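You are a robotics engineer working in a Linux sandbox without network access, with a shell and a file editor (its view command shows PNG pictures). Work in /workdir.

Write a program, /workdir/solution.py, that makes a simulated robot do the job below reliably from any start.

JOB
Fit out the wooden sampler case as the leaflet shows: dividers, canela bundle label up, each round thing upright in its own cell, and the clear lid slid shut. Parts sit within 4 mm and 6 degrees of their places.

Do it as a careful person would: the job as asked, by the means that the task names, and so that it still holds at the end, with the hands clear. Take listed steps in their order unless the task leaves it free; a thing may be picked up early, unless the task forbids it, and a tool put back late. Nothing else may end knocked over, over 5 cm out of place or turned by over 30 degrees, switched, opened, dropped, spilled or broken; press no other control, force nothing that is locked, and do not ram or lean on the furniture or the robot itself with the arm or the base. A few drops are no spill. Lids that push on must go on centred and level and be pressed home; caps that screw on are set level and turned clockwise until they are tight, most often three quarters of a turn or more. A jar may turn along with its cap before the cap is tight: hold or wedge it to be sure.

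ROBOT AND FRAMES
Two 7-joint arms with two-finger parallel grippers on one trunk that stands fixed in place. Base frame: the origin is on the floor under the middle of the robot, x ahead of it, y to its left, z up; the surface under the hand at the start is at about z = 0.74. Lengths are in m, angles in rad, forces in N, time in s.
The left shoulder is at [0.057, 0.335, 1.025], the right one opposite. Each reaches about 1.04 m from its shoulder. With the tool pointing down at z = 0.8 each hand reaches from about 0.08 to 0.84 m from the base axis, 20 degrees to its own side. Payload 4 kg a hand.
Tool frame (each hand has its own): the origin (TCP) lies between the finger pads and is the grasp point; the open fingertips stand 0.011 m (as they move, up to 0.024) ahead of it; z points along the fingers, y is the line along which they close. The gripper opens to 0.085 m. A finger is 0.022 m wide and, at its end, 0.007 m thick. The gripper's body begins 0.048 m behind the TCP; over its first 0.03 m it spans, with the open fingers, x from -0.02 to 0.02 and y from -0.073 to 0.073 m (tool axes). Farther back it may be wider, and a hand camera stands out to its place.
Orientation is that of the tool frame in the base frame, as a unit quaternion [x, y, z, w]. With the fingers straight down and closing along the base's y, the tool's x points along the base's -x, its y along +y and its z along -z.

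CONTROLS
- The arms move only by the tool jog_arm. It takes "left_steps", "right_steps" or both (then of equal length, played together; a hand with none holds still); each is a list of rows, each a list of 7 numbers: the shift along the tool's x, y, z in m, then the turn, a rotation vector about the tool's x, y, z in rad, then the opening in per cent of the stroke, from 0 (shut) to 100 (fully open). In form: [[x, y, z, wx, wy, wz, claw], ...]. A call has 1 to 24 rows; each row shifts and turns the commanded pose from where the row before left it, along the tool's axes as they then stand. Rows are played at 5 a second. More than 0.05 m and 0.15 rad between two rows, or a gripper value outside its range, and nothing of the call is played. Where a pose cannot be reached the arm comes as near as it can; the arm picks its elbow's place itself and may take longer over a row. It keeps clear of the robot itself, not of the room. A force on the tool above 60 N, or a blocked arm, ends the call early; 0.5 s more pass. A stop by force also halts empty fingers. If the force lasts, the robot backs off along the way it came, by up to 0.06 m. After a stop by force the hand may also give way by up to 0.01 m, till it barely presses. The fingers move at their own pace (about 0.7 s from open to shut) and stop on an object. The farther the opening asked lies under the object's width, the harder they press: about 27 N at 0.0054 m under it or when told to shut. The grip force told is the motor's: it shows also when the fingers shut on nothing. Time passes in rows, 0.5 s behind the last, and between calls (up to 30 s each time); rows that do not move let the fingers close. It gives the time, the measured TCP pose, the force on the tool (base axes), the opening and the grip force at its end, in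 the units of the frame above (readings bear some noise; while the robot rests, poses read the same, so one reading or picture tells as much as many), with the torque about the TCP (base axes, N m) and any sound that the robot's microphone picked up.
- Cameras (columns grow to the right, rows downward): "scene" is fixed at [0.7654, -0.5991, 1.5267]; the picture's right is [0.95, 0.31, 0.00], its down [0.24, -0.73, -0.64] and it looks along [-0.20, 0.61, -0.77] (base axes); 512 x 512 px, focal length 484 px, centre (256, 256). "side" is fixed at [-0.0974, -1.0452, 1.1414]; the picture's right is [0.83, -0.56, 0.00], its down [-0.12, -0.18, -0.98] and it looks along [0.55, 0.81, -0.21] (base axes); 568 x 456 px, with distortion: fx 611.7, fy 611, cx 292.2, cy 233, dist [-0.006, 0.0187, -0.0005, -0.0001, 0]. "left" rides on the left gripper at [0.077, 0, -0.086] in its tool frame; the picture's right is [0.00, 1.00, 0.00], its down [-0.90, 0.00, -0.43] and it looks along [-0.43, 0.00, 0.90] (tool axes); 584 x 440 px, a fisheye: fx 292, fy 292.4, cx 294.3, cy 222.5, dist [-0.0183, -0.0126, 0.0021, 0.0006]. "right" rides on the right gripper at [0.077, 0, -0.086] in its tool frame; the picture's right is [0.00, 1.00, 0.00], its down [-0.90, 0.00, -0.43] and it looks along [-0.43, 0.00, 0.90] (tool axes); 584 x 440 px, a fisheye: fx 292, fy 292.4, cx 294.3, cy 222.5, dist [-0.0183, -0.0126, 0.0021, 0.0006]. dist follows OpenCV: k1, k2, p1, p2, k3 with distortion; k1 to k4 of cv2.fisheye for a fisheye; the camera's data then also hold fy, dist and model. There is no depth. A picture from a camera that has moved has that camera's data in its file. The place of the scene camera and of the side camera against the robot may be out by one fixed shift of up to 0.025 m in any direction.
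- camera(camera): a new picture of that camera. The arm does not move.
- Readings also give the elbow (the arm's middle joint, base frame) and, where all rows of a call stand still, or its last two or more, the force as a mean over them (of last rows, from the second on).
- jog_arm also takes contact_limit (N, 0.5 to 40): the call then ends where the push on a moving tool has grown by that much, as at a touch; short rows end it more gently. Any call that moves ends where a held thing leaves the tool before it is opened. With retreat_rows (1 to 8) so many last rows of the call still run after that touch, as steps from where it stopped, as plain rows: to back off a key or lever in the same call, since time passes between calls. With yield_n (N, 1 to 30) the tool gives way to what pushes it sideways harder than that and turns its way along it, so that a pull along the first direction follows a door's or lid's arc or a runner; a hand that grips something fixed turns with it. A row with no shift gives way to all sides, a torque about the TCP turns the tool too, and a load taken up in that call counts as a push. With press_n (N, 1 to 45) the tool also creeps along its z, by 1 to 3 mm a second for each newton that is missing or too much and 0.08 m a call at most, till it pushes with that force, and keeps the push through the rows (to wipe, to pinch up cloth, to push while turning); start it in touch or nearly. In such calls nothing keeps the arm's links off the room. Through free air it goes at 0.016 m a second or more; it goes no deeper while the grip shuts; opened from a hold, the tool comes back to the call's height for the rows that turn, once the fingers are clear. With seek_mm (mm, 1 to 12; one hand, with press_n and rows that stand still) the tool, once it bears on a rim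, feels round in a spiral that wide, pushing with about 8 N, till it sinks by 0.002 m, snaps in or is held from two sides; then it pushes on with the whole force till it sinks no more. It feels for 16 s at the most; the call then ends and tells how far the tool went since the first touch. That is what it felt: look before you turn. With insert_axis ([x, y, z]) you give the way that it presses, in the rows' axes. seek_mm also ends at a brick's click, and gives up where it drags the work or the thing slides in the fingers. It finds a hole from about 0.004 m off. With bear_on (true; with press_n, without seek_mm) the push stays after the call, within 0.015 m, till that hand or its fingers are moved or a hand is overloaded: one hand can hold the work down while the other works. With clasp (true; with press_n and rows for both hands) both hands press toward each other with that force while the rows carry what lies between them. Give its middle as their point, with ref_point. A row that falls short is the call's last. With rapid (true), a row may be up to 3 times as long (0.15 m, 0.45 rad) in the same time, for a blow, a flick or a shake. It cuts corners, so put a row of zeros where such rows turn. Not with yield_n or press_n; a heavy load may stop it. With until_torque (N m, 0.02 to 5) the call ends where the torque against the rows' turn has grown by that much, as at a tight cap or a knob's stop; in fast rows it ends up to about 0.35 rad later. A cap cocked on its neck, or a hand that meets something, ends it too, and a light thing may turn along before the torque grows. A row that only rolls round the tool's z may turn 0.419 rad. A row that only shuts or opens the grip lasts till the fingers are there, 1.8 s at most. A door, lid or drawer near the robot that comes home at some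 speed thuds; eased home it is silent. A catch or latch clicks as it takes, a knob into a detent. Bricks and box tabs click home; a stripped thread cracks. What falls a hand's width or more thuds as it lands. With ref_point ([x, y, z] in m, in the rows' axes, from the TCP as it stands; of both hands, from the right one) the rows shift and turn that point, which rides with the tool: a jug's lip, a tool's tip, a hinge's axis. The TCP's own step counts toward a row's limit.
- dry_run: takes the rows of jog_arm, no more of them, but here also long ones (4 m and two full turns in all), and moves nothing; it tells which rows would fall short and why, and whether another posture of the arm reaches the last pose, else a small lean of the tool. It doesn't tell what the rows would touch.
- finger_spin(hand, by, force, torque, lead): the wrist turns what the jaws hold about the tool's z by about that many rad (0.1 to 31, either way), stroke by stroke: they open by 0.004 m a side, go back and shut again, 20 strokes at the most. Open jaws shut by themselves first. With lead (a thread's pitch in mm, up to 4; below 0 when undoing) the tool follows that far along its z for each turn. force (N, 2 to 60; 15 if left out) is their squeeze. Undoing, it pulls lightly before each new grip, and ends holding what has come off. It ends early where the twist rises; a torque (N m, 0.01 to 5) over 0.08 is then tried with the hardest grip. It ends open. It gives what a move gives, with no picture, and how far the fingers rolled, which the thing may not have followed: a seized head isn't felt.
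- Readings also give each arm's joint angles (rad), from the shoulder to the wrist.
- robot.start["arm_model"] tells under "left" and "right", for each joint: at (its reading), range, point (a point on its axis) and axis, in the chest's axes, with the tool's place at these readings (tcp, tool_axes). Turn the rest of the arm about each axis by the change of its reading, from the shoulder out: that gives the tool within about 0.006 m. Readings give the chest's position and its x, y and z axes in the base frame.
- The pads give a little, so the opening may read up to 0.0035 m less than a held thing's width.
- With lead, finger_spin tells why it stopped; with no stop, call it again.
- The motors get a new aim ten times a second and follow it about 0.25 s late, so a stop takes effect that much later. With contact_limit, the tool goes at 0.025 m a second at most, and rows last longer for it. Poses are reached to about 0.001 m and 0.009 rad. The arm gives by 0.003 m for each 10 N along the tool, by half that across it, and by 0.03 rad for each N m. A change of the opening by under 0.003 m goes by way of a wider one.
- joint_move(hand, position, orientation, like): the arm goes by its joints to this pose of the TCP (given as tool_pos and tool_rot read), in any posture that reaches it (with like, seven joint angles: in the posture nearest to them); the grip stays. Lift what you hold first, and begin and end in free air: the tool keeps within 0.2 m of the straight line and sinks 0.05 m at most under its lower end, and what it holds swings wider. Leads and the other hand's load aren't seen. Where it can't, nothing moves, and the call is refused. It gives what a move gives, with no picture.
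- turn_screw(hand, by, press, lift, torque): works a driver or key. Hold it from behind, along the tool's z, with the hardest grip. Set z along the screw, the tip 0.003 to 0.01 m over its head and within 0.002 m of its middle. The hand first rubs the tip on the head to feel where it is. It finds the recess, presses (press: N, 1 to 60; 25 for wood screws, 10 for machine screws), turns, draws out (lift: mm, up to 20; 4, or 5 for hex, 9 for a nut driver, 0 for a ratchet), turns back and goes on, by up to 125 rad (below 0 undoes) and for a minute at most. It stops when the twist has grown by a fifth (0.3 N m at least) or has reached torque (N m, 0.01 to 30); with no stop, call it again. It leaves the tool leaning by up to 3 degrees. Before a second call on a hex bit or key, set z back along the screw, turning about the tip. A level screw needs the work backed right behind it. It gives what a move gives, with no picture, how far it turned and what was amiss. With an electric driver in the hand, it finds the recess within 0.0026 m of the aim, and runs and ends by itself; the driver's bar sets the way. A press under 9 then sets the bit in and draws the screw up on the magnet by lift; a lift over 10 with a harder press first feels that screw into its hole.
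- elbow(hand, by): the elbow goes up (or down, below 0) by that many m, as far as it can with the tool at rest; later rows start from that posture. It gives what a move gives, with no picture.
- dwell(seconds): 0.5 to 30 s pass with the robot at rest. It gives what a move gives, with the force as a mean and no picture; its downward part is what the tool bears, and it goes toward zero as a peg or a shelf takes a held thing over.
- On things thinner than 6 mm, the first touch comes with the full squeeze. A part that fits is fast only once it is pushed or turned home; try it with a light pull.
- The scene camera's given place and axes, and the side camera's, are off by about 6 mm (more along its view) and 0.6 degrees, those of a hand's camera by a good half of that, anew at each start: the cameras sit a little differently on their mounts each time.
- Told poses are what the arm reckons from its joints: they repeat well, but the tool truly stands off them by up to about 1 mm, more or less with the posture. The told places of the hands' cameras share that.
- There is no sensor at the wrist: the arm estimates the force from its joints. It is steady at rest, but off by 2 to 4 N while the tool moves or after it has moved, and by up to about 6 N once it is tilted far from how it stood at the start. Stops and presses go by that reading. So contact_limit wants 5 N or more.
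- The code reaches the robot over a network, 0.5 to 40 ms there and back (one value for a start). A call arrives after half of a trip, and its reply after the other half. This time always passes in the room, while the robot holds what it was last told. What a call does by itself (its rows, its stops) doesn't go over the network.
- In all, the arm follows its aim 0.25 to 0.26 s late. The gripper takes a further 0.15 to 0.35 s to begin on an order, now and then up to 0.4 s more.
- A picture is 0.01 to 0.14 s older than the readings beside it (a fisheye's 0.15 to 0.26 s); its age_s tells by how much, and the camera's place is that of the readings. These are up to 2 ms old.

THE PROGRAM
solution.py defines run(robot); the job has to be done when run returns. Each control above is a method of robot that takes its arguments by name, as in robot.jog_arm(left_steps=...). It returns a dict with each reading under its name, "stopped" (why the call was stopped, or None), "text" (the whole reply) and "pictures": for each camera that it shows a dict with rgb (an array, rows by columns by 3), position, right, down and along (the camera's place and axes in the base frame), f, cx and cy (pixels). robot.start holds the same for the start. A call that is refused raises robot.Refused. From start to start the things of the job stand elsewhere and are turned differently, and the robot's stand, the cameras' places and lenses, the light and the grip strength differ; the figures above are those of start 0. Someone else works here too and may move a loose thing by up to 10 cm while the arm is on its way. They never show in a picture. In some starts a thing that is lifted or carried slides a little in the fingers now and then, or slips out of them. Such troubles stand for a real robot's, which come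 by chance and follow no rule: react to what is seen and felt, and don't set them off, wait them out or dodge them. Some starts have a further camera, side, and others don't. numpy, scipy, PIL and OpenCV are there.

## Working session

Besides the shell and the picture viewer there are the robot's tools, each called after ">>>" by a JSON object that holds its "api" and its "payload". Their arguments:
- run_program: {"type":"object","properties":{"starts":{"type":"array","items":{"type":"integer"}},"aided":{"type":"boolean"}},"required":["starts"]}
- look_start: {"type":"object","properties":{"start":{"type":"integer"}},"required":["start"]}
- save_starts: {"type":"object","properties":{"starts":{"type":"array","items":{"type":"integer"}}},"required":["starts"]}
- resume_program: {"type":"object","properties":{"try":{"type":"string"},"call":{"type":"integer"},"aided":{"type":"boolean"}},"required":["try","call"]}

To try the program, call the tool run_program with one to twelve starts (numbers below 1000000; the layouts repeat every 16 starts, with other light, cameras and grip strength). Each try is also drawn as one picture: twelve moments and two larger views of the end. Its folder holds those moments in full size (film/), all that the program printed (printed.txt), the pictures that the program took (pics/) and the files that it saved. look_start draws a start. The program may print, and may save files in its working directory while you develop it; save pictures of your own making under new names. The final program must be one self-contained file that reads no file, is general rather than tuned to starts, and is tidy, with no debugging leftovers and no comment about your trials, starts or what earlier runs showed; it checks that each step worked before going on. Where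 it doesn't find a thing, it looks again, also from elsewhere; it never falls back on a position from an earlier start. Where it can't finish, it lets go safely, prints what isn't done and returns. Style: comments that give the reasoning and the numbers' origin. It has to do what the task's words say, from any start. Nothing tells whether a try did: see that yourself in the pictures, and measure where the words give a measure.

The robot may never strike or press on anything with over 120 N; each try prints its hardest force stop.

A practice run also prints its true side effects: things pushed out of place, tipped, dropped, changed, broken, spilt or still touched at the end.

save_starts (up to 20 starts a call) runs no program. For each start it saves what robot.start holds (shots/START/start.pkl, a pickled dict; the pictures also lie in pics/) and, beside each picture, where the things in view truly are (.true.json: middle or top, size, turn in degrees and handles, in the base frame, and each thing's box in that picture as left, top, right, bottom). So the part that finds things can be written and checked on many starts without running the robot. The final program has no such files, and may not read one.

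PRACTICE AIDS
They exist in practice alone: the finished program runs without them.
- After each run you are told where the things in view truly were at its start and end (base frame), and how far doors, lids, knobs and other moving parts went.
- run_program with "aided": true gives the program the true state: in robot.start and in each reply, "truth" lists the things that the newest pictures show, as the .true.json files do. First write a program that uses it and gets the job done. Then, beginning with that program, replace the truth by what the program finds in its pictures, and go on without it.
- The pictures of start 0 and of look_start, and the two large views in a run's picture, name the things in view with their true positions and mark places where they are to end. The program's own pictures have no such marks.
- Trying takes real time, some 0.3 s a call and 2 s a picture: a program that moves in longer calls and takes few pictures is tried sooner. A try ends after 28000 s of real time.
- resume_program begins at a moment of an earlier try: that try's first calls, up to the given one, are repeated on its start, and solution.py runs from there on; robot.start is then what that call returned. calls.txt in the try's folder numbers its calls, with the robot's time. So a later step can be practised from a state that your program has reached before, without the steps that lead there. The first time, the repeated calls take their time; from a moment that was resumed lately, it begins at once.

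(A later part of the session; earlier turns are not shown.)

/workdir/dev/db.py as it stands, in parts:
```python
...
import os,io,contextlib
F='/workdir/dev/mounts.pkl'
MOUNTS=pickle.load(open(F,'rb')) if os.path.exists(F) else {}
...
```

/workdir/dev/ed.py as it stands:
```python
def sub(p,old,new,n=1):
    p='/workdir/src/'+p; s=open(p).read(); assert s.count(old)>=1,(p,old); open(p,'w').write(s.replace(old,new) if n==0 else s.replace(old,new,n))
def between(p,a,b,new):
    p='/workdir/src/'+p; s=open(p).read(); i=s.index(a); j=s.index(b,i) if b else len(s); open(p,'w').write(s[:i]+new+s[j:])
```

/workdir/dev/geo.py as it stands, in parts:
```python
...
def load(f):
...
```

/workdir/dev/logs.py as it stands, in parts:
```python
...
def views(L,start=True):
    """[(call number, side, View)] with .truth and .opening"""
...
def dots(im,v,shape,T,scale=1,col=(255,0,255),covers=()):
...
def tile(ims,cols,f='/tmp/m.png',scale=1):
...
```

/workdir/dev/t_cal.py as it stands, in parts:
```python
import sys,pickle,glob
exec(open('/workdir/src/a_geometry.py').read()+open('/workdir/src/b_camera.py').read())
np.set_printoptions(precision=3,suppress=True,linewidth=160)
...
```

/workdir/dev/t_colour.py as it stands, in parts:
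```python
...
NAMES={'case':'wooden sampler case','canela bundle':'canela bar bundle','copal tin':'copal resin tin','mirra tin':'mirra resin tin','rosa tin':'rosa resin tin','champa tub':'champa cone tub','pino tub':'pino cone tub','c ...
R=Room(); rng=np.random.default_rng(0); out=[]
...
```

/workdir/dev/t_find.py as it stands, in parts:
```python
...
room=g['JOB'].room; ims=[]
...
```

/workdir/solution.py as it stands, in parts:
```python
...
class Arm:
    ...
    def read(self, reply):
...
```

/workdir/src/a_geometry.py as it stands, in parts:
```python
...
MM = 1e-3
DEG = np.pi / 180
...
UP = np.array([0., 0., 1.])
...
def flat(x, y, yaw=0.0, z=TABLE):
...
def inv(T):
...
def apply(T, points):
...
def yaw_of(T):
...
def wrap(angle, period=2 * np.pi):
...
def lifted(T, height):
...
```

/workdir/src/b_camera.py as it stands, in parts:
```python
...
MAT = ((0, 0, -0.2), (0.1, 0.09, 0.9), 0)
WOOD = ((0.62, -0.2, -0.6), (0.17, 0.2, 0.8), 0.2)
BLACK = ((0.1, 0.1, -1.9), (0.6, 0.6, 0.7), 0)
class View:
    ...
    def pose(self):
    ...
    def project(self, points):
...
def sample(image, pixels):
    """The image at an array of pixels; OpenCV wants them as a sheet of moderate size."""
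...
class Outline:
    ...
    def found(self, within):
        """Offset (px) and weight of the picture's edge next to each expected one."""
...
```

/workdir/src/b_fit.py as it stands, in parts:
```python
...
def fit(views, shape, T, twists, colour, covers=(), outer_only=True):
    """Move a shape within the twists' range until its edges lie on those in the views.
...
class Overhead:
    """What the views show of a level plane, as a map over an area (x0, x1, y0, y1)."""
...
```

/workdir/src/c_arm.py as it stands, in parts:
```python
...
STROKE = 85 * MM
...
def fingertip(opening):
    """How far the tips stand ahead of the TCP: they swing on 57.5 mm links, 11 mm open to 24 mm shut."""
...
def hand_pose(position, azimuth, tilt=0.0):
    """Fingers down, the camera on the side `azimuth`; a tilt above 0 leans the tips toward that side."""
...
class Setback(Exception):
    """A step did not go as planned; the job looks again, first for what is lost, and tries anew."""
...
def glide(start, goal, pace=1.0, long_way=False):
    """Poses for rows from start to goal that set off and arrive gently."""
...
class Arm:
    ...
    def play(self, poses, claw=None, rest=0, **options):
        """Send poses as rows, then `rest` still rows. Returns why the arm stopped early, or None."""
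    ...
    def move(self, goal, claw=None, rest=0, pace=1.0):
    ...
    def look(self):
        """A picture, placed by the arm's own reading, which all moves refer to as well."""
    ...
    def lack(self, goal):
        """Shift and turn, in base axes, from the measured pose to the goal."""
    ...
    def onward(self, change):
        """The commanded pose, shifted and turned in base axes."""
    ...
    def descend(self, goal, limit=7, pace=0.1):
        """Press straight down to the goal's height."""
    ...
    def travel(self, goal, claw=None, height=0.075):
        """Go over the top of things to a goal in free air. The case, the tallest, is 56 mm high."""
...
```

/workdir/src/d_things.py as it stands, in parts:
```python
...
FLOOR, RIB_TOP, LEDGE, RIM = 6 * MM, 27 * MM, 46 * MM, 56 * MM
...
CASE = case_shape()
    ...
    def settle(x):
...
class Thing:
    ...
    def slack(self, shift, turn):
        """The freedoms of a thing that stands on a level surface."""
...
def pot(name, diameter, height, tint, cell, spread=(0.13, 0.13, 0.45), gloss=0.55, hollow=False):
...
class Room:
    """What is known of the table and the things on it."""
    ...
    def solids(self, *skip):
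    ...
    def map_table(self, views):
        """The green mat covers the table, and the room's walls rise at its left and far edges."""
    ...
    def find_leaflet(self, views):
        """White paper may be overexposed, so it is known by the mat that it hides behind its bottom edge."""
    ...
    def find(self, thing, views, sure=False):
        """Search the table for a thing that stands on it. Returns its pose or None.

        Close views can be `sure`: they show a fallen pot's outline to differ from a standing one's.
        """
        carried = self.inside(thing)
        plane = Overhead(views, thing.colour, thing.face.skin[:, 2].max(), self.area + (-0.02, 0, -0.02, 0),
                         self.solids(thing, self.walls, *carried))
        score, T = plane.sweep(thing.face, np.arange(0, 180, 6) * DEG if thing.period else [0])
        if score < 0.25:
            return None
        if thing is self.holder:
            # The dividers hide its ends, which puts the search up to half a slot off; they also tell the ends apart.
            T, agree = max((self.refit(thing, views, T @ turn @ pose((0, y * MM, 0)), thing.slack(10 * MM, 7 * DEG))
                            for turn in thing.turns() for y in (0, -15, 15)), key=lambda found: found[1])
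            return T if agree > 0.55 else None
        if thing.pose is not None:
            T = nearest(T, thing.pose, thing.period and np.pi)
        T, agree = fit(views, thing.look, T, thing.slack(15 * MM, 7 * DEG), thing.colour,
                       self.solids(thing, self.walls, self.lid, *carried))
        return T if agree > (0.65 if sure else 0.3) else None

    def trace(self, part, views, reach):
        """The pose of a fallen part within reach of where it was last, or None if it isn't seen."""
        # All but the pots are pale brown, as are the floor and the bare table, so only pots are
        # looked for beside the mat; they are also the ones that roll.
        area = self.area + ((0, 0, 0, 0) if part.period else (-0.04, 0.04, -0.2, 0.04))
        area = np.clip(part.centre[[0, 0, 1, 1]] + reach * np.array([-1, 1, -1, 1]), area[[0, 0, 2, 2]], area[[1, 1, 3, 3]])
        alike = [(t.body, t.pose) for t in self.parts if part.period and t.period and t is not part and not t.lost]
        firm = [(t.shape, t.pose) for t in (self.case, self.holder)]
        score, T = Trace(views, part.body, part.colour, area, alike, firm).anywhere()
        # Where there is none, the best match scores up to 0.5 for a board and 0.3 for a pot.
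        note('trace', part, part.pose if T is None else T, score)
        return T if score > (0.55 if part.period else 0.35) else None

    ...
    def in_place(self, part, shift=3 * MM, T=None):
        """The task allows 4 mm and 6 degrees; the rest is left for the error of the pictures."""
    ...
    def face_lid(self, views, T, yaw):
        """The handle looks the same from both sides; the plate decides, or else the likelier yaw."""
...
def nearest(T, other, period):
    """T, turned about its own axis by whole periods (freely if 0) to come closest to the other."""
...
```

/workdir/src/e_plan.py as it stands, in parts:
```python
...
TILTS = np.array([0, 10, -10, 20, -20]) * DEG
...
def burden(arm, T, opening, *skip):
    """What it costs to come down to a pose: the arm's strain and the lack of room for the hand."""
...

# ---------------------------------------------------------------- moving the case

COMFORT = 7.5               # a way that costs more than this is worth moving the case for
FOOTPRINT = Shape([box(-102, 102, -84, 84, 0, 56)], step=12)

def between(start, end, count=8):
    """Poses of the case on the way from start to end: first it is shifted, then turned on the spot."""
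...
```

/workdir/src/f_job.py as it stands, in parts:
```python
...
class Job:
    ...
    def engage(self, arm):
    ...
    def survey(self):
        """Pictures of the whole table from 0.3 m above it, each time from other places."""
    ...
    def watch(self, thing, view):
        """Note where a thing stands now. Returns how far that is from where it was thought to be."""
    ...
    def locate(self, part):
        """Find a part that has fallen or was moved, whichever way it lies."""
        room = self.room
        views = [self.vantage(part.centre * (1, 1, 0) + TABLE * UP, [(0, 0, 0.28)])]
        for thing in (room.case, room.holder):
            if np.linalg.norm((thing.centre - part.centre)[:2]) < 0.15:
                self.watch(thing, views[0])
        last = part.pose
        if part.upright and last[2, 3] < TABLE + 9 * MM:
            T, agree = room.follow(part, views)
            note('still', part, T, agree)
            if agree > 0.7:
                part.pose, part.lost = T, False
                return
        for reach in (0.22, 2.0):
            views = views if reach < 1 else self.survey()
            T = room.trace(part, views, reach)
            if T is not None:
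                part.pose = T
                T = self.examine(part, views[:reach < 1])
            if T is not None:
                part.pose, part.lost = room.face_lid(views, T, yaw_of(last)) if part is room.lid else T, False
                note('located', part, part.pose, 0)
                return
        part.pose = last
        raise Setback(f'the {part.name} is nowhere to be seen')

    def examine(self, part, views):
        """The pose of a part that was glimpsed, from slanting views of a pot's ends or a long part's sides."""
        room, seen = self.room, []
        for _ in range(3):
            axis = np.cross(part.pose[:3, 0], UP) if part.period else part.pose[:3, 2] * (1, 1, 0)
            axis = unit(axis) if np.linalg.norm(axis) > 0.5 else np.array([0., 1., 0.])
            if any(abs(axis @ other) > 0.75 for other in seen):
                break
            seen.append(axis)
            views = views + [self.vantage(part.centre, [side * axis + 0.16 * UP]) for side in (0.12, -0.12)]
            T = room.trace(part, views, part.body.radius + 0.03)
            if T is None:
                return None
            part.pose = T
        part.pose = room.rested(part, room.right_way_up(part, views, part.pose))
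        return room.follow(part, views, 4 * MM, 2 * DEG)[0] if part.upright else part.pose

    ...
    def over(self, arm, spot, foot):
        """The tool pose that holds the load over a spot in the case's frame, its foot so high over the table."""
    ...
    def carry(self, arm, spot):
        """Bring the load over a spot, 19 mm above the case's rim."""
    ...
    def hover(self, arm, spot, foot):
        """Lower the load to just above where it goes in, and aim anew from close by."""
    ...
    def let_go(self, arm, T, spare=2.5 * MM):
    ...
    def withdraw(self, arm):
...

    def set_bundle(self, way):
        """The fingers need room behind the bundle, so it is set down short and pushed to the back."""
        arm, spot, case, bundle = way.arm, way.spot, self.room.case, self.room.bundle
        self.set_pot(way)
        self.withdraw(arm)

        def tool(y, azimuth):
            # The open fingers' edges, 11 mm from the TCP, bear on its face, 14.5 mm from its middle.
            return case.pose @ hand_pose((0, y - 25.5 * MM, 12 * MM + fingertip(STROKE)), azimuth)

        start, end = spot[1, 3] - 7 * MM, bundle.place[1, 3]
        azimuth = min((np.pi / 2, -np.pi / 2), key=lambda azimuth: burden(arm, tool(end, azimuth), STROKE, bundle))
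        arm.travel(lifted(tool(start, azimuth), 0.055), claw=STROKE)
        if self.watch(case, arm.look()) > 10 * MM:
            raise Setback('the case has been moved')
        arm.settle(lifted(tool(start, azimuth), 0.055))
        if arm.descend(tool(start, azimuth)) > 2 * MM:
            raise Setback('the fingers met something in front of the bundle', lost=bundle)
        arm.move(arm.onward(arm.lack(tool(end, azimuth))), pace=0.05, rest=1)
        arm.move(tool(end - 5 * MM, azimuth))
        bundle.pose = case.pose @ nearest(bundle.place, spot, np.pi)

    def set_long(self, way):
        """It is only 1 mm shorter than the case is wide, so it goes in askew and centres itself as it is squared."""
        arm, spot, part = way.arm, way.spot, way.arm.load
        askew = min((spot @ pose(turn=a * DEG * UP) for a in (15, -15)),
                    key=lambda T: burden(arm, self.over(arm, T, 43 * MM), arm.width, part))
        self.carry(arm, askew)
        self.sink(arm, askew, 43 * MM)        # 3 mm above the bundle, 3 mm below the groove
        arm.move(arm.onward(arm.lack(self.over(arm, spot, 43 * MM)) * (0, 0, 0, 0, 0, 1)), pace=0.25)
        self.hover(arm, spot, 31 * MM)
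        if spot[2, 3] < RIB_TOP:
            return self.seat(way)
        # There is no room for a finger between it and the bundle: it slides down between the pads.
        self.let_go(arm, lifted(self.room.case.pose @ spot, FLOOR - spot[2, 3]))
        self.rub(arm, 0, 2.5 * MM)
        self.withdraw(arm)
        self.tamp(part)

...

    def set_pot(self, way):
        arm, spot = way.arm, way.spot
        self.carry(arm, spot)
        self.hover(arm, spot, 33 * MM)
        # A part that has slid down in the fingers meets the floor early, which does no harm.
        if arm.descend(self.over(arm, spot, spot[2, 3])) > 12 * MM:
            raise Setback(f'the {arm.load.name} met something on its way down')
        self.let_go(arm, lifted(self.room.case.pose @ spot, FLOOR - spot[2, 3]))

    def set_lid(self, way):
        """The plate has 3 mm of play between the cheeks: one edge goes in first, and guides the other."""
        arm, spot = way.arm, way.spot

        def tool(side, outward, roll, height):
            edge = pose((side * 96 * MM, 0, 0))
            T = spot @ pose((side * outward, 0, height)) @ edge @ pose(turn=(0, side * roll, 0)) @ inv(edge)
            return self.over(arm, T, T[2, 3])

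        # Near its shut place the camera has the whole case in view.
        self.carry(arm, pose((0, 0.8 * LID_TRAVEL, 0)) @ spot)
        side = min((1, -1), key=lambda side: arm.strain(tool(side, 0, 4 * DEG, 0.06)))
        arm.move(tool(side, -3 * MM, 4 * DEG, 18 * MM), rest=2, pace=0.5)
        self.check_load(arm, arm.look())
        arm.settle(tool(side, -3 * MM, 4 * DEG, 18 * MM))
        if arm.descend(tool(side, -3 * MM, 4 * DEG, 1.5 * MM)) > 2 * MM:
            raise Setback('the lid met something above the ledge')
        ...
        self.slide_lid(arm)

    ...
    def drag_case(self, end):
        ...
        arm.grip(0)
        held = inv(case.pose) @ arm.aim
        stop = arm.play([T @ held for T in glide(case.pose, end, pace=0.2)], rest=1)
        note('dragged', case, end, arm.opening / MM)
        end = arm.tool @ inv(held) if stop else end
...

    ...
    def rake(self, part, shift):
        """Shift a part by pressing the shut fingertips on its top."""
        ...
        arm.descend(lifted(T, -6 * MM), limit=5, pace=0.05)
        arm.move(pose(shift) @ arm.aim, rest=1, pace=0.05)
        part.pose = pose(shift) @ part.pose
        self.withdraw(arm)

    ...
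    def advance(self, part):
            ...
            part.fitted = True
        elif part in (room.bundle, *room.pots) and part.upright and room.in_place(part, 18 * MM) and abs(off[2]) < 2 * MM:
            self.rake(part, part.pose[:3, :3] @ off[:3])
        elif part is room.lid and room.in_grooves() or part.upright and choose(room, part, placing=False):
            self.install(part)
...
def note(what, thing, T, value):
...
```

View /tmp/m.png

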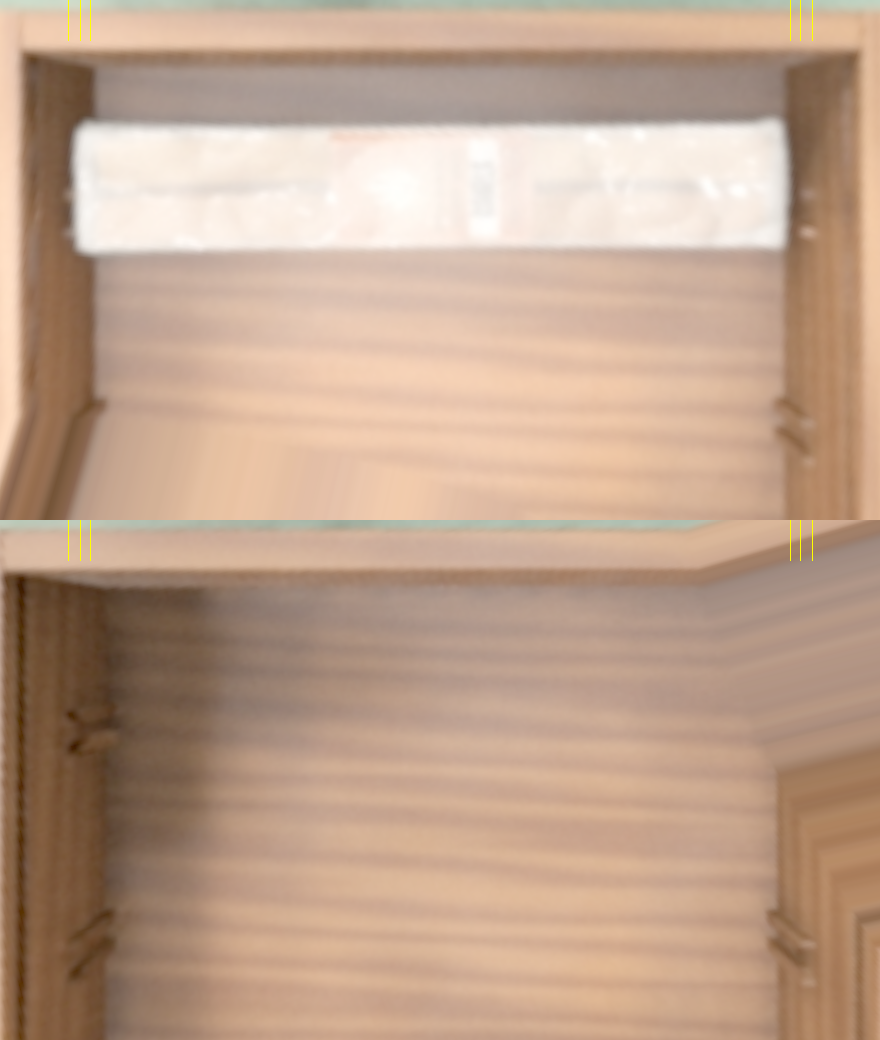

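```bash
cd /workdir/dev && cat > /tmp/e1.py <<'EOF'
import sys; sys.path.insert(0,'/workdir/dev')
from ed import *
sub('f_job.py','''        held = inv(case.pose) @ arm.aim
        stop = arm.play([T @ held for T in glide(case.pose, end, pace=0.2)], rest=1)
''','''        # The path is that of a hand over the case's middle, so that the case turns on the spot.
        held, pivot = inv(case.pose) @ arm.aim, hand_pose((0, 0, 0), 0)
        stop = arm.play([T @ inv(pivot) @ held for T in glide(case.pose @ pivot, end @ pivot, pace=0.2)], rest=1)
''')
between('f_job.py','    def set_bundle(self, way):','    def set_long(self, way):','''    def set_bundle(self, way):
        """The fingers need room behind the bundle, so it is set down short and pushed to the back."""
        arm = way.arm
        self.lower(way)
        # It has 2.5 mm of play toward the ribs at each end; a touch of both centres it, as the case gives way.
        middle = arm.aim
        for shift in (3 * MM, -3 * MM, 0):
            arm.move(pose(shift * self.room.case.pose[:3, 0]) @ middle, rest=1, pace=0.05)
        self.let_go(arm, self.room.case.pose @ way.spot)
        self.withdraw(arm)
        self.push_bundle()

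    def push_bundle(self):
        case, bundle = self.room.case, self.room.bundle
        arm, end = best_push(self.room)
        start = pose((0, -22 * MM, 0)) @ end
        self.engage(arm).travel(lifted(case.pose @ start, 0.055), claw=STROKE)
        if self.watch(case, arm.look()) > 10 * MM:
            raise Setback('the case has been moved')
        arm.settle(lifted(case.pose @ start, 0.055))
        if arm.descend(case.pose @ start) > 2 * MM:
            raise Setback('the fingers met something in front of the bundle', lost=bundle)
        arm.move(arm.onward(arm.lack(case.pose @ end)), pace=0.05, rest=1)
        arm.move(pose(-5 * MM * case.pose[:3, 1]) @ arm.aim)
        bundle.pose = nearest(case.pose @ bundle.place, bundle.pose, np.pi)

''')
between('f_job.py','    def set_pot(self, way):','    def set_lid(self, way):','''    def lower(self, way):
        arm, spot = way.arm, way.spot
        self.carry(arm, spot)
        self.hover(arm, spot, 33 * MM)
        # A part that has slid down in the fingers meets the floor early, which does no harm.
        if arm.descend(self.over(arm, spot, spot[2, 3])) > 12 * MM:
            raise Setback(f'the {arm.load.name} met something on its way down')

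    def set_pot(self, way):
        self.lower(way)
        self.let_go(way.arm, lifted(self.room.case.pose @ way.spot, FLOOR - way.spot[2, 3]))

''')
sub('e_plan.py','''

# ---------------------------------------------------------------- moving the case
''','''

def best_push(room):
    """(arm, tool in the case's frame) at which the open fingers' edges have pushed the bundle home."""
    options = []
    for arm, side, tilt in itertools.product(room.arms, (1, -1), TILTS):
        # A finger's edge is 11 mm from its middle; where the tips trail, it bears 23 mm above them.
        lead = 11 * MM + max(0, -23 * MM * np.tan(side * tilt))
        tips = (0, room.bundle.place[1, 3] - room.bundle.hold.width / 2 - lead, 12 * MM + 11 * MM * abs(np.sin(tilt)))
        T = hand_pose(tips, side * np.pi / 2, tilt) @ pose((0, 0, -fingertip(STROKE)))
        cost = max(burden(arm, room.case.pose @ pose((0, y * MM, 0)) @ T, STROKE, room.bundle) for y in (0, -22))
        options.append((cost + 6 * abs(tilt) + np.linalg.norm(arm.lack(room.case.pose @ T)[:3]), arm, T))
    cost, arm, T = min(options, key=lambda option: option[0])
    if cost == np.inf:
        raise Setback('no hand can push the bundle', lost=room.bundle)
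    return arm, T


# ---------------------------------------------------------------- moving the case
''')
sub('f_job.py','''        elif part in (room.bundle, *room.pots) and part.upright and room.in_place(part, 18 * MM) and abs(off[2]) < 2 * MM:
            self.rake(part, part.pose[:3, :3] @ off[:3])
''','''        elif part in (room.bundle, *room.pots) and part.upright and room.in_place(part, 19 * MM) and abs(off[2]) < 2 * MM:
            shift = part.pose[:3, :3] @ off[:3]
            if part is room.bundle and shift @ room.case.pose[:3, 1] > 2 * MM:
                self.push_bundle()
                part.lost = True
            else:
                self.rake(part, shift)
''')
sub('f_job.py','''        arm.move(pose(shift) @ arm.aim, rest=1, pace=0.05)
        part.pose = pose(shift) @ part.pose
''','''        arm.play([arm.aim] * 4 + glide(arm.aim, pose(shift) @ arm.aim, pace=0.05), rest=1, press_n=8)
        arm.aim = arm.tool
        part.pose = pose(shift) @ part.pose
''')
EOF
python3 /tmp/e1.py; cat t_leaflet.py; cat t_find.py | head -30
```

```text
from db import *
import json
seen=set(); LEAF={}
for d in glob.glob('/workdir/shots/*'):
    for f in glob.glob(d+'/pics/*.true.json'):
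        for t in json.load(open(f))['things']:
            if t['name']=='leaflet': LEAF[int(os.path.basename(d))%16]=t
print({k:(t['centre'][:2],t['yaw']) for k,t in LEAF.items()})
for d in sorted(glob.glob('/workdir/runs/0*'))[::-1]:
    n=int(d.split('start')[1])
    if n in seen or not os.path.exists(d+'/log.pkl') or int(os.path.basename(d)[:3])<7: continue
    L=log(d)[:26]; V=views(L,False)[:6]
    if len(V)<4: continue
    seen.add(n); R=Room(); R.map_table(V); R.case.pose=R.find(R.case,V); R.map_table(V)
    sw=G['Overhead'].sweep; rec=[]
    def sweep(p,*a,**k):
        r=sw(p,*a,**k); x,y=r[1][:2,3]; m=p.match.copy()
        p.match[(p.xs[:,None]>x-.02)&(np.abs(p.ys[None]-y)<.22)]=0; rec.append((r[0],sw(p,*a,**k)[0])); return r
    G['Overhead'].sweep=sweep; T=R.find_leaflet(V); G['Overhead'].sweep=sw
    line='%3d %.2f next %.2f %s %.0f'%(n,*rec[0],T[:2,3],yaw_of(T)/DEG)
    print(line,LEAF.get(n%16,{}).get('centre'))
from replay import *
def hook(g):
    s0=g['Room'].search; f0=g['fit']
    def search(s,thing,views,*a,**k):
        r=s0(s,thing,views,*a,**k); print(thing.name,'%.2f'%r[0],r[1][:2,3],round(yaw_of(r[1])/DEG),s.area); g['VIEWS']=views; return r
    g['Room'].search=search
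    def fit(*a,**k):
        r=f0(*a,**k); print('    fit %.2f'%r[1],r[0][:2,3]); return r
    g['fit']=fit
g=replay(sys.argv[1],until=24,hook=hook)
room=g['JOB'].room; ims=[]
for v in g['VIEWS']:
    im=bgr(v); m=v.free(room.solids(room.bundle,room.walls)); im[m<.5]//=2; ims.append(im)
tile(ims,3,scale=.75)
```

```bash
cd /workdir/dev && cat > t_case.py <<'EOF'
from db import *
import json
seen=set(); TR={}
for d in glob.glob('/workdir/shots/*'):
    for f in glob.glob(d+'/pics/*.true.json'):
        for t in json.load(open(f))['things']:
            TR[int(os.path.basename(d))%16,t['name']]=t
sw=G['Overhead'].sweep; f0=G['fit']; rec=[]
def sweep(p,*a,**k):
    r=sw(p,*a,**k); rec.append(r[0]); return r
def fit_(*a,**k):
    r=f0(*a,**k); rec.append(r[1]); return r
G['Overhead'].sweep=sweep; G['fit']=fit_
for d in sorted(glob.glob('/workdir/runs/0*'))[::-1]:
    n=int(d.split('start')[1])
    if n in seen or not os.path.exists(d+'/log.pkl') or int(os.path.basename(d)[:3])<7: continue
    L=log(d)[:26]; V=views(L,False)[:6]
    if len(V)<4: continue
    seen.add(n); R=Room(); R.map_table(V); rec.clear(); T=R.find(R.case,V); t=TR[n%16,NAMES['case']]
    line='%3d %s case %s'%(n,os.path.basename(d)[:3],np.round(rec,2))
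    if T is not None:
        line+=' err %s %.0f'%(np.round((T[:2,3]-t['centre'][:2])*1e3),wrap(yaw_of(T)/DEG-t['yaw'],180))
        R.case.pose=T; rec.clear(); T=R.find_leaflet(V); line+=' leaflet %.2f %s %.0f %s'%(rec[0],T[:2,3],yaw_of(T)/DEG,TR.get((n%16,'leaflet'),{}).get('centre'))
    print(line)
EOF
python3 t_case.py
```

```text
Traceback (most recent call last):
  File "/workdir/dev/t_case.py", line 19, in <module>
    seen.add(n); R=Room(); R.map_table(V); rec.clear(); T=R.find(R.case,V); t=TR[n%16,NAMES['case']]
                                                                                      ^^^^^
NameError: name 'NAMES' is not defined
```

```bash
cd /workdir/dev && sed -i "s/NAMES\['case'\]/'wooden sampler case'/" t_case.py && python3 t_case.py
```

```text
 79 021 case [0.65 0.39] err [ 2. -2.] -0 leaflet 0.87 [0.789 0.06 ] -90 None
 77 021 case [0.67 0.67] err [ 2. -1.] 0 leaflet 0.86 [ 0.756 -0.036] -90 [0.85, -0.034, 0.873]
 72 021 case [0.6  0.54] err [2. 4.] -0 leaflet 0.86 [0.837 0.063] -90 None
 70 021 case [0.55 0.43] err [-0.  0.] 0 leaflet 0.84 [0.84  0.015] -90 None
 67 021 case [0.67 0.59] err [-1.  5.] -0 leaflet 0.82 [0.669 0.009] -90 [0.768, 0.01, 0.873]
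 66 021 case [0.66 0.51] err [5. 3.] -0 leaflet 0.84 [0.789 0.015] -88 [0.884, 0.013, 0.873]
 76 020 case [0.69 0.82] err [ 1. -0.] -0 leaflet 0.90 [0.741 0.012] -90 [0.834, 0.013, 0.873]
 64 020 case [0.7  0.64] err [-1. -1.] -0 leaflet 0.88 [0.774 0.084] -88 None
 71 018 case [0.7 0.5] err [-2.  0.] 1 leaflet 0.86 [0.687 0.012] -90 [0.784, 0.013, 0.873]
 39 017 case [0.76 0.5 ] err [-1.  1.] -0 leaflet 0.92 [0.69  0.012] -90 [0.784, 0.013, 0.873]
 36 017 case [0.65 0.4 ] err [18. 19.] 90 leaflet 0.89 [0.72  0.132] -92 [0.817, 0.128, 0.873]
 33 017 case [0.7  0.34] err [1. 3.] 3 leaflet 0.88 [0.777 0.12 ] -92 None
 60 016 case [0.72 0.56] err [0. 2.] -1 leaflet 0.88 [0.735 0.012] -90 [0.834, 0.013, 0.873]
 55 016 case [0.73 0.62] err [3. 1.] 0 leaflet 0.90 [0.687 0.009] -90 [0.784, 0.013, 0.873]
 54 016 case [0.64 0.48] err [ 2. -2.] -0 leaflet 0.87 [0.837 0.015] -90 None
 51 016 case [0.67 0.4 ] err [5. 0.] 0 leaflet 0.86 [0.678 0.003] -90 [0.768, 0.01, 0.873]
 47 008 case [0.73 0.54] err [ 1. -5.] -1 leaflet 0.87 [0.786 0.06 ] -90 None
 46 008 case [0.66 0.22]
 45 008 case [0.78 0.6 ] err [4. 0.] 0 leaflet 0.86 [ 0.756 -0.033] -92 [0.85, -0.034, 0.873]
 44 008 case [0.77 0.54] err [2. 3.] -0 leaflet 0.90 [0.741 0.012] -90 [0.834, 0.013, 0.873]
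 43 008 case [0.72 0.65] err [-2. -2.] -0 leaflet 0.84 [0.789 0.012] -90 None
 42 008 case [0.71 0.38] err [-3. -5.] 2 leaflet 0.90 [0.783 0.111] -90 [0.884, 0.113, 0.873]
 41 008 case [0.76 0.68] err [1. 1.] 0 leaflet 0.88 [0.72  0.039] -88 None
 40 008 case [0.66 0.4 ] err [0. 2.] -2 leaflet 0.84 [0.843 0.066] -93 None
 38 007 case [0.68 0.63] err [5. 4.] -1 leaflet 0.89 [0.837 0.015] -90 None
 37 007 case [0.73 0.77] err [-0.  0.] 0 leaflet 0.90 [0.69  0.012] -90 [0.784, 0.013, 0.873]
 35 007 case [0.69 0.48] err [-7.  0.] -0 leaflet 0.85 [0.669 0.009] -90 [0.768, 0.01, 0.873]
 34 007 case [0.73 0.66] err [1. 4.] -1 leaflet 0.84 [0.789 0.012] -90 [0.884, 0.013, 0.873]
 32 007 case [0.73 0.54] err [-3. -1.] -1 leaflet 0.89 [0.771 0.084] -88 None
```

```bash
cd /workdir/dev && cat > /tmp/c1.py <<'EOF'
import sys; sys.path.insert(0,'/workdir/dev')
from db import *
ims=[]
for run in ('017_start36','008_start46'):
    L=log(run)[:26]; V=views(L,False)[:6]
    R=Room(); R.map_table(V)
    plane=Overhead(V,WOOD,.05,R.area+(-0.02,0,-0.02,0))
    s,T=plane.sweep(R.case.face,np.arange(0,180,6)*DEG); print(s,T[:2,3],yaw_of(T)/DEG)
    print([(v.n,[(t['centre'],t['yaw']) for t in v.truth or [] if 'sampler' in t['name']]) for v in V])
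    m=cv2.cvtColor(np.uint8(plane.match*255),cv2.COLOR_GRAY2BGR)
    c=apply(T,R.case.face.skin); 
    for p in c: cv2.circle(m,(int((p[1]-plane.ys[0])/.003),int((p[0]-plane.xs[0])/.003)),0,(0,0,255),-1)
    ims.append(cv2.resize(m[::-1,::-1],None,fx=1.8,fy=1.8))
    for v in V[3:5]:
        im=bgr(v); dots(im,v,CASE,T); ims.append(im)
tile(ims,3,scale=.8)
EOF
python3 /tmp/c1.py
```

```text
0.6473716 [0.466 0.055] 90.0
[(5, [([0.444, 0.056, 0.768], 179.0)]), (11, [([0.444, 0.056, 0.768], 179.0)]), (16, [([0.444, 0.056, 0.768], 179.0)]), (22, [([0.444, 0.056, 0.768], 179.0)]), (24, [([0.444, 0.056, 0.768], 179.0)])]
0.658159 [0.577 0.064] 90.0
[(5, [([0.564, 0.063, 0.768], -179.0)]), (10, [([0.564, 0.063, 0.768], -179.0)]), (12, [([0.564, 0.063, 0.768], -179.0)]), (15, [([0.564, 0.063, 0.768], -179.0)])]
```

View /tmp/m.png

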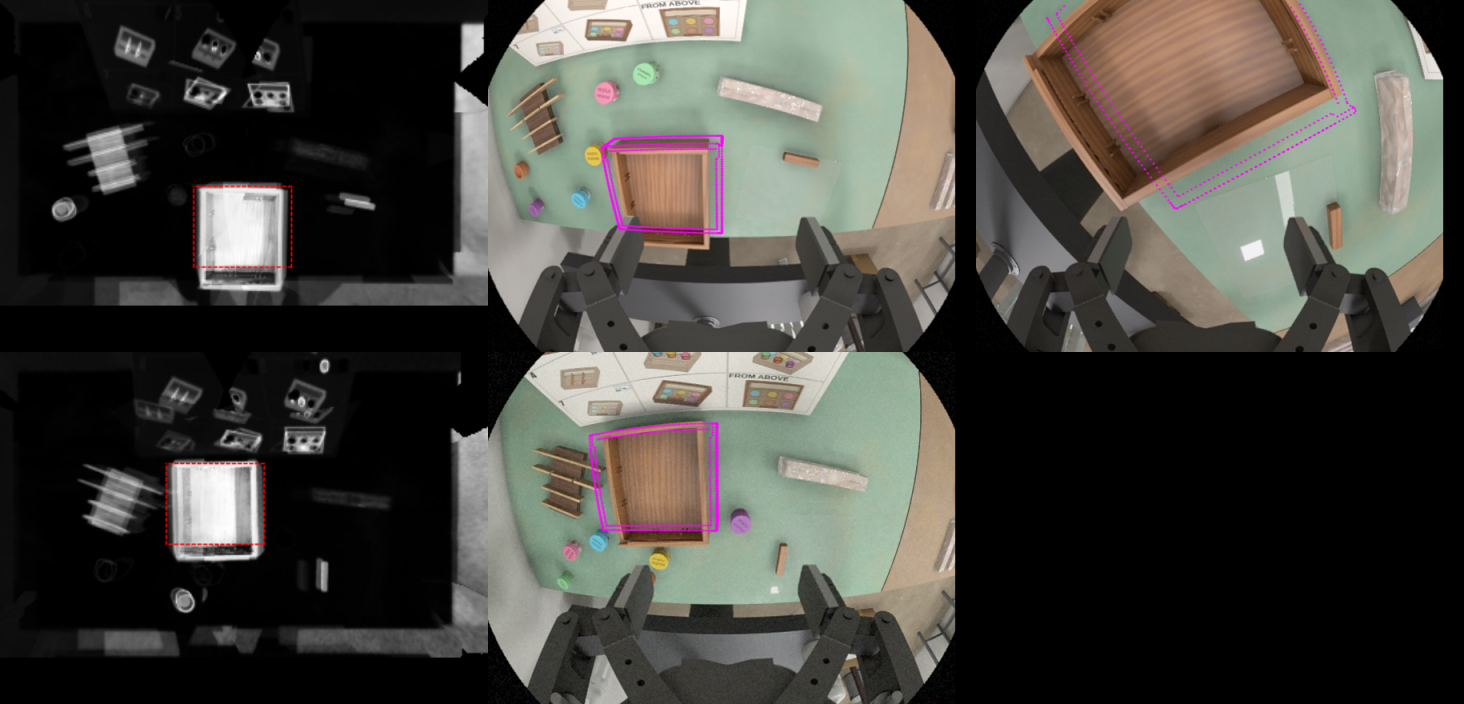

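```bash
cd /workdir/dev && cat > /tmp/e2.py <<'EOF'
import sys; sys.path.insert(0,'/workdir/dev')
from ed import *
between('d_things.py','''        if thing.pose is not None:
            T = nearest(T, thing.pose, thing.period and np.pi)
''','''    def trace(self''','''        starts = [T]
        if thing is self.case:
            # Its shaded inner walls hardly look like wood, which can put the search a quarter turn off.
            starts.append(plane.sweep(thing.face, yaw_of(T) + np.radians([84, 90, 96]))[1])
        if thing.pose is not None:
            starts = [nearest(T, thing.pose, thing.period and np.pi) for T in starts]
        elif thing is self.case:
            starts += [T @ pose(turn=np.pi * UP) for T in starts]
        covers = self.solids(thing, self.walls, self.lid, *carried)
        T, agree = max((fit(views, thing.look, T, thing.slack(15 * MM, 7 * DEG), thing.colour, covers) for T in starts),
                       key=lambda found: found[1])
        return T if agree > (0.65 if sure else 0.3) else None

''')
EOF
python3 /tmp/e2.py; sed -i "s/wrap(yaw_of(T)\/DEG-t\['yaw'\],180)/wrap(yaw_of(T)\/DEG-t['yaw'],360)/; s/R.case.pose=T; rec.clear().*$/pass/" t_case.py; python3 t_case.py
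```

```text
 79 021 case [0.65 0.57 0.39 0.29 0.41 0.27] err [-1. -1.] 179
 77 021 case [0.67 0.56 0.67 0.28 0.66 0.27] err [ 2. -1.] -180
 72 021 case [0.6  0.55 0.54 0.26 0.56 0.26] err [2. 4.] -0
 70 021 case [0.55 0.47 0.43 0.16 0.24 0.15] err [-0.  0.] -180
 67 021 case [0.67 0.52 0.59 0.35 0.59 0.27] err [-1.  5.] 180
 66 021 case [0.66 0.55 0.51 0.2  0.51 0.22] err [5. 3.] 180
 76 020 case [0.69 0.54 0.82 0.31 0.77 0.26] err [ 1. -0.] -0
 64 020 case [0.7  0.56 0.64 0.29 0.62 0.29] err [-1. -1.] -0
 71 018 case [0.7  0.53 0.5  0.42 0.48 0.42] err [-2.  0.] -179
 39 017 case [0.76 0.55 0.5  0.29 0.48 0.29] err [-1.  1.] 180
 36 017 case [0.65 0.61 0.4  0.23 0.39 0.22] err [18. 19.] -90
 33 017 case [0.7  0.53 0.34 0.24 0.57 0.19] err [-3.  3.] 1
 60 016 case [0.72 0.52 0.56 0.15 0.43 0.23] err [0. 2.] -1
 55 016 case [0.73 0.52 0.62 0.39 0.67 0.37] err [-3.  1.] 0
 54 016 case [0.64 0.51 0.48 0.3  0.55 0.3 ] err [ 2. -2.] -0
 51 016 case [0.67 0.54 0.4  0.25 0.42 0.3 ] err [ 5. -0.] -0
 47 008 case [0.73 0.55 0.54 0.32 0.42 0.34] err [ 1. -5.] -1
 46 008 case [0.66 0.64 0.22 0.42 0.21 0.4 ] err [-1. -2.] -1
 45 008 case [0.78 0.55 0.6  0.34 0.56 0.31] err [4. 0.] -180
 44 008 case [0.77 0.55 0.54 0.35 0.5  0.35] err [2. 3.] -0
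 43 008 case [0.72 0.58 0.65 0.28 0.7  0.25] err [-2. -2.] -0
 42 008 case [0.71 0.58 0.38 0.26 0.42 0.25] err [-3. -2.] 0
 41 008 case [0.76 0.55 0.68 0.35 0.71 0.37] err [-0.  2.] 0
 40 008 case [0.66 0.56 0.4  0.36 0.52 0.29] err [5. 5.] -0
 38 007 case [0.68 0.46 0.63 0.33 0.6  0.32] err [5. 4.] 179
 37 007 case [0.73 0.52 0.77 0.45 0.76 0.48] err [-0.  0.] -180
 35 007 case [0.69 0.52 0.48 0.38 0.47 0.37] err [-7.  0.] 180
 34 007 case [0.73 0.54 0.66 0.29 0.68 0.32] err [1. 4.] -1
 32 007 case [0.73 0.61 0.54 0.32 0.56 0.3 ] err [-3. -1.] 179
```

```bash
cd /workdir/dev && cat > /tmp/c2.py <<'EOF'
import sys; sys.path.insert(0,'/workdir/dev')
from db import *
for run,C in (('017_start36',flat(.444,.056,179*DEG)),('008_start46',flat(.564,.063,-179*DEG))):
    L=log(run)[:26]; V=views(L,False)[:6]
    for v in V:
        out=[]
        for x in (93,-93):
            P=apply(C,np.array([(x,y,z) for y in range(-60,61,10) for z in (15,25,35)])*MM)
            if (apply(inv(C),v.eye)[0]*np.sign(x))<.05:
                px=v.project(P); out.append((x,np.median(sample(v.tint,px),0).round(2).tolist(),np.median(sample(v.rgb,px),0).round().tolist()))
        print(run,v.n,out)
EOF
python3 /tmp/c2.py | sed 's/\(\.[0-9][0-9]\)[0-9]*/\1/g'
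```

```text
017_start36 5 [(93, [0.74, -0.37, -1.40], [64.0, 35.0, 18.0])]
017_start36 11 [(93, [0.76, -0.40, -1.16], [75.0, 41.0, 22.0])]
017_start36 16 [(93, [0.79, -0.44, -1.33], [49.0, 28.0, 13.0])]
017_start36 22 [(93, [0.79, -0.46, -1.46], [62.0, 33.0, 15.0])]
017_start36 24 [(93, [0.76, -0.43, -1.55], [50.0, 25.0, 13.0]), (-93, [0.73, -0.40, -1.07], [79.0, 44.0, 24.0])]
008_start46 5 [(93, [0.68, -0.43, -1.33], [68.0, 41.0, 20.0]), (-93, [0.62, -0.33, -1.08], [82.0, 54.0, 31.0])]
008_start46 10 [(93, [0.75, -0.30, -1.00], [63.0, 36.0, 22.0]), (-93, [0.68, -0.28, -0.56], [95.0, 61.0, 38.0])]
008_start46 12 [(93, [0.76, -0.37, -1.28], [57.0, 32.0, 18.0])]
008_start46 15 [(93, [0.81, -0.5, -1.71], [45.0, 23.0, 9.0])]
```

```bash
cd /workdir/dev && cat > /tmp/c3.py <<'EOF'
import sys; sys.path.insert(0,'/workdir/dev')
from db import *
import json
seen=set(); TR={}
for d in glob.glob('/workdir/shots/*'):
    for f in glob.glob(d+'/pics/*.true.json'):
        for t in json.load(open(f))['things']:
            TR[int(os.path.basename(d))%16,t['name']]=t
COL=[WOOD,((.73,-.36,-1.1),(.14,.16,.7),.4),((.70,-.32,-1.0),(.15,.18,.8),.3)]
for d in sorted(glob.glob('/workdir/runs/0*'))[::-1]:
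    n=int(d.split('start')[1])
    if n in seen or not os.path.exists(d+'/log.pkl') or int(os.path.basename(d)[:3])<7: continue
    L=log(d)[:26]; V=views(L,False)[:6]
    if len(V)<4: continue
    seen.add(n); R=Room(); R.map_table(V); t=TR[n%16,'wooden sampler case']; line='%3d'%n
    for c in COL:
        plane=Overhead(V,c,.05,R.area+(-0.05,0,-0.02,0))
        s,T=plane.sweep(R.case.face,np.radians(t['yaw']+np.array([-3,3]))); s2,_=plane.sweep(R.case.face,np.radians(t['yaw']+90+np.array([-6,0,6])))
        line+=' | %.2f %.2f (%+.2f) err %2.0f'%(s,s2,s-s2,np.linalg.norm(T[:2,3]-t['centre'][:2])*1e3)
    print(line)
EOF
python3 /tmp/c3.py
```

```text
 79 | 0.64 0.57 (+0.07) err  3 | 0.64 0.55 (+0.10) err  3 | 0.62 0.54 (+0.08) err  3
 77 | 0.64 0.55 (+0.09) err  1 | 0.66 0.54 (+0.11) err  1 | 0.65 0.55 (+0.10) err  1
 72 | 0.61 0.55 (+0.06) err  7 | 0.60 0.55 (+0.04) err  7 | 0.60 0.55 (+0.04) err  7
 70 | 0.54 0.46 (+0.07) err 23 | 0.58 0.50 (+0.09) err  1 | 0.57 0.49 (+0.08) err  1
 67 | 0.66 0.52 (+0.14) err  3 | 0.65 0.51 (+0.14) err  5 | 0.62 0.50 (+0.13) err  5
 66 | 0.64 0.55 (+0.09) err  6 | 0.65 0.55 (+0.10) err  6 | 0.65 0.56 (+0.10) err  6
 76 | 0.69 0.53 (+0.17) err  0 | 0.68 0.52 (+0.16) err  3 | 0.66 0.51 (+0.15) err  3
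 64 | 0.68 0.56 (+0.12) err  4 | 0.68 0.55 (+0.13) err  4 | 0.65 0.53 (+0.13) err  4
 71 | 0.67 0.53 (+0.13) err  1 | 0.65 0.51 (+0.14) err  1 | 0.63 0.50 (+0.13) err  4
 39 | 0.73 0.55 (+0.17) err  4 | 0.69 0.51 (+0.18) err  4 | 0.68 0.51 (+0.17) err  4
 36 | 0.59 0.63 (-0.04) err 31 | 0.57 0.53 (+0.04) err  2 | 0.57 0.53 (+0.04) err  2
 33 | 0.68 0.54 (+0.15) err  1 | 0.69 0.52 (+0.17) err  4 | 0.67 0.51 (+0.16) err  4
 60 | 0.72 0.52 (+0.20) err  3 | 0.71 0.50 (+0.20) err  4 | 0.69 0.50 (+0.20) err  4
 55 | 0.69 0.53 (+0.16) err  1 | 0.66 0.50 (+0.16) err  1 | 0.65 0.50 (+0.16) err  1
 54 | 0.64 0.51 (+0.13) err  4 | 0.69 0.49 (+0.20) err  4 | 0.70 0.49 (+0.20) err  4
 51 | 0.65 0.53 (+0.12) err  7 | 0.65 0.52 (+0.13) err  7 | 0.62 0.50 (+0.12) err  7
 47 | 0.72 0.55 (+0.17) err  0 | 0.68 0.50 (+0.17) err  0 | 0.68 0.52 (+0.17) err  0
 46 | 0.62 0.64 (-0.03) err  2 | 0.60 0.55 (+0.04) err  5 | 0.59 0.55 (+0.04) err  5
 45 | 0.74 0.54 (+0.21) err  4 | 0.72 0.51 (+0.21) err  4 | 0.70 0.51 (+0.19) err  4
 44 | 0.77 0.54 (+0.23) err  6 | 0.74 0.52 (+0.22) err  6 | 0.72 0.51 (+0.21) err  6
 43 | 0.68 0.58 (+0.10) err  2 | 0.67 0.57 (+0.10) err  2 | 0.66 0.57 (+0.09) err  2
 42 | 0.68 0.57 (+0.11) err  4 | 0.63 0.52 (+0.11) err  4 | 0.63 0.52 (+0.11) err  4
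 41 | 0.75 0.55 (+0.21) err  2 | 0.70 0.50 (+0.21) err  2 | 0.67 0.48 (+0.19) err  2
 40 | 0.66 0.55 (+0.11) err  5 | 0.64 0.54 (+0.10) err  8 | 0.62 0.53 (+0.10) err  8
 38 | 0.67 0.46 (+0.21) err  7 | 0.69 0.47 (+0.22) err  7 | 0.66 0.46 (+0.20) err  7
 37 | 0.72 0.51 (+0.20) err  2 | 0.66 0.47 (+0.18) err  2 | 0.62 0.45 (+0.17) err  2
 35 | 0.68 0.51 (+0.18) err  1 | 0.64 0.48 (+0.16) err  4 | 0.61 0.46 (+0.15) err  7
 34 | 0.71 0.53 (+0.18) err  1 | 0.69 0.51 (+0.18) err  4 | 0.69 0.52 (+0.18) err  4
 32 | 0.71 0.61 (+0.09) err  4 | 0.68 0.57 (+0.11) err  6 | 0.66 0.56 (+0.10) err  6
```

```bash
cd /workdir/dev && cat > /tmp/e3.py <<'EOF'
import sys; sys.path.insert(0,'/workdir/dev')
from ed import *
sub('b_camera.py','WOOD = ((0.62, -0.2, -0.6), (0.17, 0.2, 0.8), 0.2)','WOOD = ((0.73, -0.36, -1.1), (0.14, 0.16, 0.7), 0.45)')
sub('d_things.py','''        elif thing is self.case:
            starts += [T @ pose(turn=np.pi * UP) for T in starts]
''','')
sub('d_things.py','''            # Its shaded inner walls hardly look like wood, which can put the search a quarter turn off.
''','''            # It is nearly square, and deep shade inside it can put the search a quarter turn off.
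''')
sub('d_things.py','self.area + (-0.02, 0, -0.02, 0)','self.area + (-0.05, 0, -0.02, 0)')
EOF
python3 /tmp/e3.py; sed -i "s/t\['yaw'\],360)/t['yaw'],180)/" t_case.py; python3 t_case.py | cut -c1-70; cat m_drop.py | head -60
```

```text
 79 021 case [0.67 0.57 0.4  0.29] err [ 2. -2.] -0
 77 021 case [0.69 0.55 0.67 0.28] err [ 2. -1.] 0
 72 021 case [0.6  0.55 0.53 0.27] err [2. 4.] -0
 70 021 case [0.59 0.5  0.49 0.16] err [ 8. -0.] 0
 67 021 case [0.69 0.53 0.55 0.35] err [-1.  5.] -0
 66 021 case [0.67 0.54 0.51 0.19] err [5. 3.] -0
 76 020 case [0.71 0.54 0.82 0.31] err [ 1. -0.] -0
 64 020 case [0.73 0.57 0.63 0.29] err [-1. -1.] -0
 71 018 case [0.72 0.52 0.5  0.38] err [-2.  0.] 1
 39 017 case [0.74 0.51 0.46 0.29] err [0. 1.] -0
 36 017 case [0.59 0.57 0.53 0.4 ] err [-0.  1.] 0
 33 017 case [0.73 0.54 0.32 0.16] err [-1. -0.] -1
 60 016 case [0.73 0.52 0.55 0.15] err [0. 2.] -1
 55 016 case [0.72 0.5  0.61 0.39] err [3. 1.] 0
 54 016 case [0.69 0.5  0.49 0.29] err [ 2. -2.] -0
 51 016 case [0.71 0.55 0.4  0.24] err [5. 0.] 0
 47 008 case [0.69 0.51 0.54 0.32] err [ 1. -5.] -1
 46 008 case [0.64 0.59 0.56 0.2 ] err [-1.  1.] 1
 45 008 case [0.77 0.53 0.58 0.34] err [4. 0.] 0
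 44 008 case [0.77 0.54 0.54 0.35] err [2. 3.] -0
 43 008 case [0.72 0.58 0.65 0.28] err [-2. -2.] -0
 42 008 case [0.67 0.55 0.38 0.22] err [-3. -4.] 1
 41 008 case [0.75 0.52 0.68 0.35] err [1. 1.] 0
 40 008 case [0.66 0.55 0.41 0.29] err [0. 2.] -2
 38 007 case [0.73 0.51 0.63 0.35] err [5. 4.] -1
 37 007 case [0.71 0.5  0.76 0.45] err [-0.  0.] 0
 35 007 case [0.7  0.51 0.48 0.38] err [-7.  0.] -0
 34 007 case [0.71 0.52 0.65 0.29] err [1. 4.] -1
 32 007 case [0.72 0.59 0.54 0.32] err [-3. -1.] -1
def run(robot):
    job=Job(robot); job.take_stock(); room=job.room; case=room.case
    rng=np.random.default_rng(int(abs(case.pose[0,3])*1e5))
    parts=[room.bundle,*room.dividers,*room.pots]
    inside=list(rng.permutation(len(parts))[:3])
    for k,part in enumerate(parts):
        try:
            way=job.fetch(part,placing=False); arm=way.arm
            if k in inside: spot=case.pose@flat(*rng.uniform(-.06,.06,2),z=0); spot=flat(*spot[:2,3],yaw_of(part.pose)+rng.uniform(-.6,.6))
            else: spot=free_spot(arm)
            T=lifted(spot,0.075)@inv(arm.grasp)
            arm.travel(T)
            a=0 if k in inside else rng.uniform(.6,1.1)
            if a: 
                for sg in (1,-1):
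                    U=lifted(T,0.0)@pose(turn=(sg*a,0,0))
                    if arm.passable(glide(T,U),arm.opening): arm.move(U,rest=1); break
            arm.grip(part.hold.width+0.02); arm.load=None; part.pose=None
            arm.run([],rest=4)
            arm.move(lifted(T,0.02))
            here=Thing('x',None); here.pose=flat(*spot[:2,3])
            print(part.name,len(REC.log),k in inside,round(a,2))
            for off,h in (((0,0),.2),((0.07,0),.14),((-.05,.06),.14),((-.05,-.06),.14)):
                job.vantage(here,h,[off],[arm])
            t=[t for t in REC.log[-1][2]['truth'] if t['name']==NAMES.get(part.name,part.name)]
            if t:
                t=min(t,key=lambda t:np.linalg.norm(t['centre'][:2]-spot[:2,3])); print('  ',np.round(t['centre'][:2]-spot[:2,3],3),t['centre'][2],t['tilt'])
                part.pose=flat(*t['centre'][:2],t['yaw']*DEG)
        except Setback as e: print(part.name,e); arm.load=None
```

```bash
cd /workdir/dev && cat > /tmp/e4.py <<'EOF'
import sys; sys.path.insert(0,'/workdir/dev')
from ed import *
sub('d_things.py','''        return T if agree > (0.65 if sure else 0.3) else None
''','''        return T if agree > (0.65 if sure else 0.3 if score < 0.5 else 0) else None
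''')
sub('d_things.py','''    def trace(self, part, views, reach):
        """The pose of a fallen part within reach of where it was last, or None if it isn't seen."""''',
'''    def trace(self, part, views, reach, sure):
        """The pose of a fallen part within reach of where it was last, or None if it isn't seen."""''')
sub('d_things.py','''        # Where there is none, the best match scores up to 0.5 for a board and 0.3 for a pot.
''','''        # Where there is none, the best match in close views scores up to 0.5 for a board and 0.3 for a pot.
''')
sub('d_things.py','''        return T if score > (0.55 if part.period else 0.35) else None''','''        return T if score > (0.55 if part.period else 0.35) * (1 if sure else 0.55) else None''')
between('f_job.py','''        for reach in (0.22, 2.0):
            views = views if reach < 1 else self.survey()''','''        part.pose = last
        raise''','''        for reach, standing in ((0.22, False), (0.22, True), (2.0, True), (2.0, False)):
            views = self.survey() if reach > 1 and standing else views
            part.pose = last
            T = part.face and room.find(part, views) if standing else room.trace(part, views, reach, sure=False)
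            if T is not None:
                part.pose = T
                T = self.examine(part, views[:reach < 1])
            if T is not None:
                part.pose, part.lost = room.face_lid(views, T, yaw_of(last)) if part is room.lid else T, False
                note('located', part, part.pose, 0)
                return
''')
sub('f_job.py','T = room.trace(part, views, part.body.radius + 0.03)','T = room.trace(part, views, part.body.radius + 0.03, sure=True)')
EOF
python3 /tmp/e4.py; cd ..; python3 dev/build.py dev/notes.py; python3 -c "import ast;ast.parse(open('solution.py').read())"; grep -n "room.trace\|\.trace(" src/*.py
```

```text
src/a_geometry.py:54:    if np.trace(R[:3, :3]) > 2.9999:
src/f_job.py:145:            T = part.face and room.find(part, views) if standing else room.trace(part, views, reach, sure=False)
src/f_job.py:166:            T = room.trace(part, views, part.body.radius + 0.03, sure=True)
```

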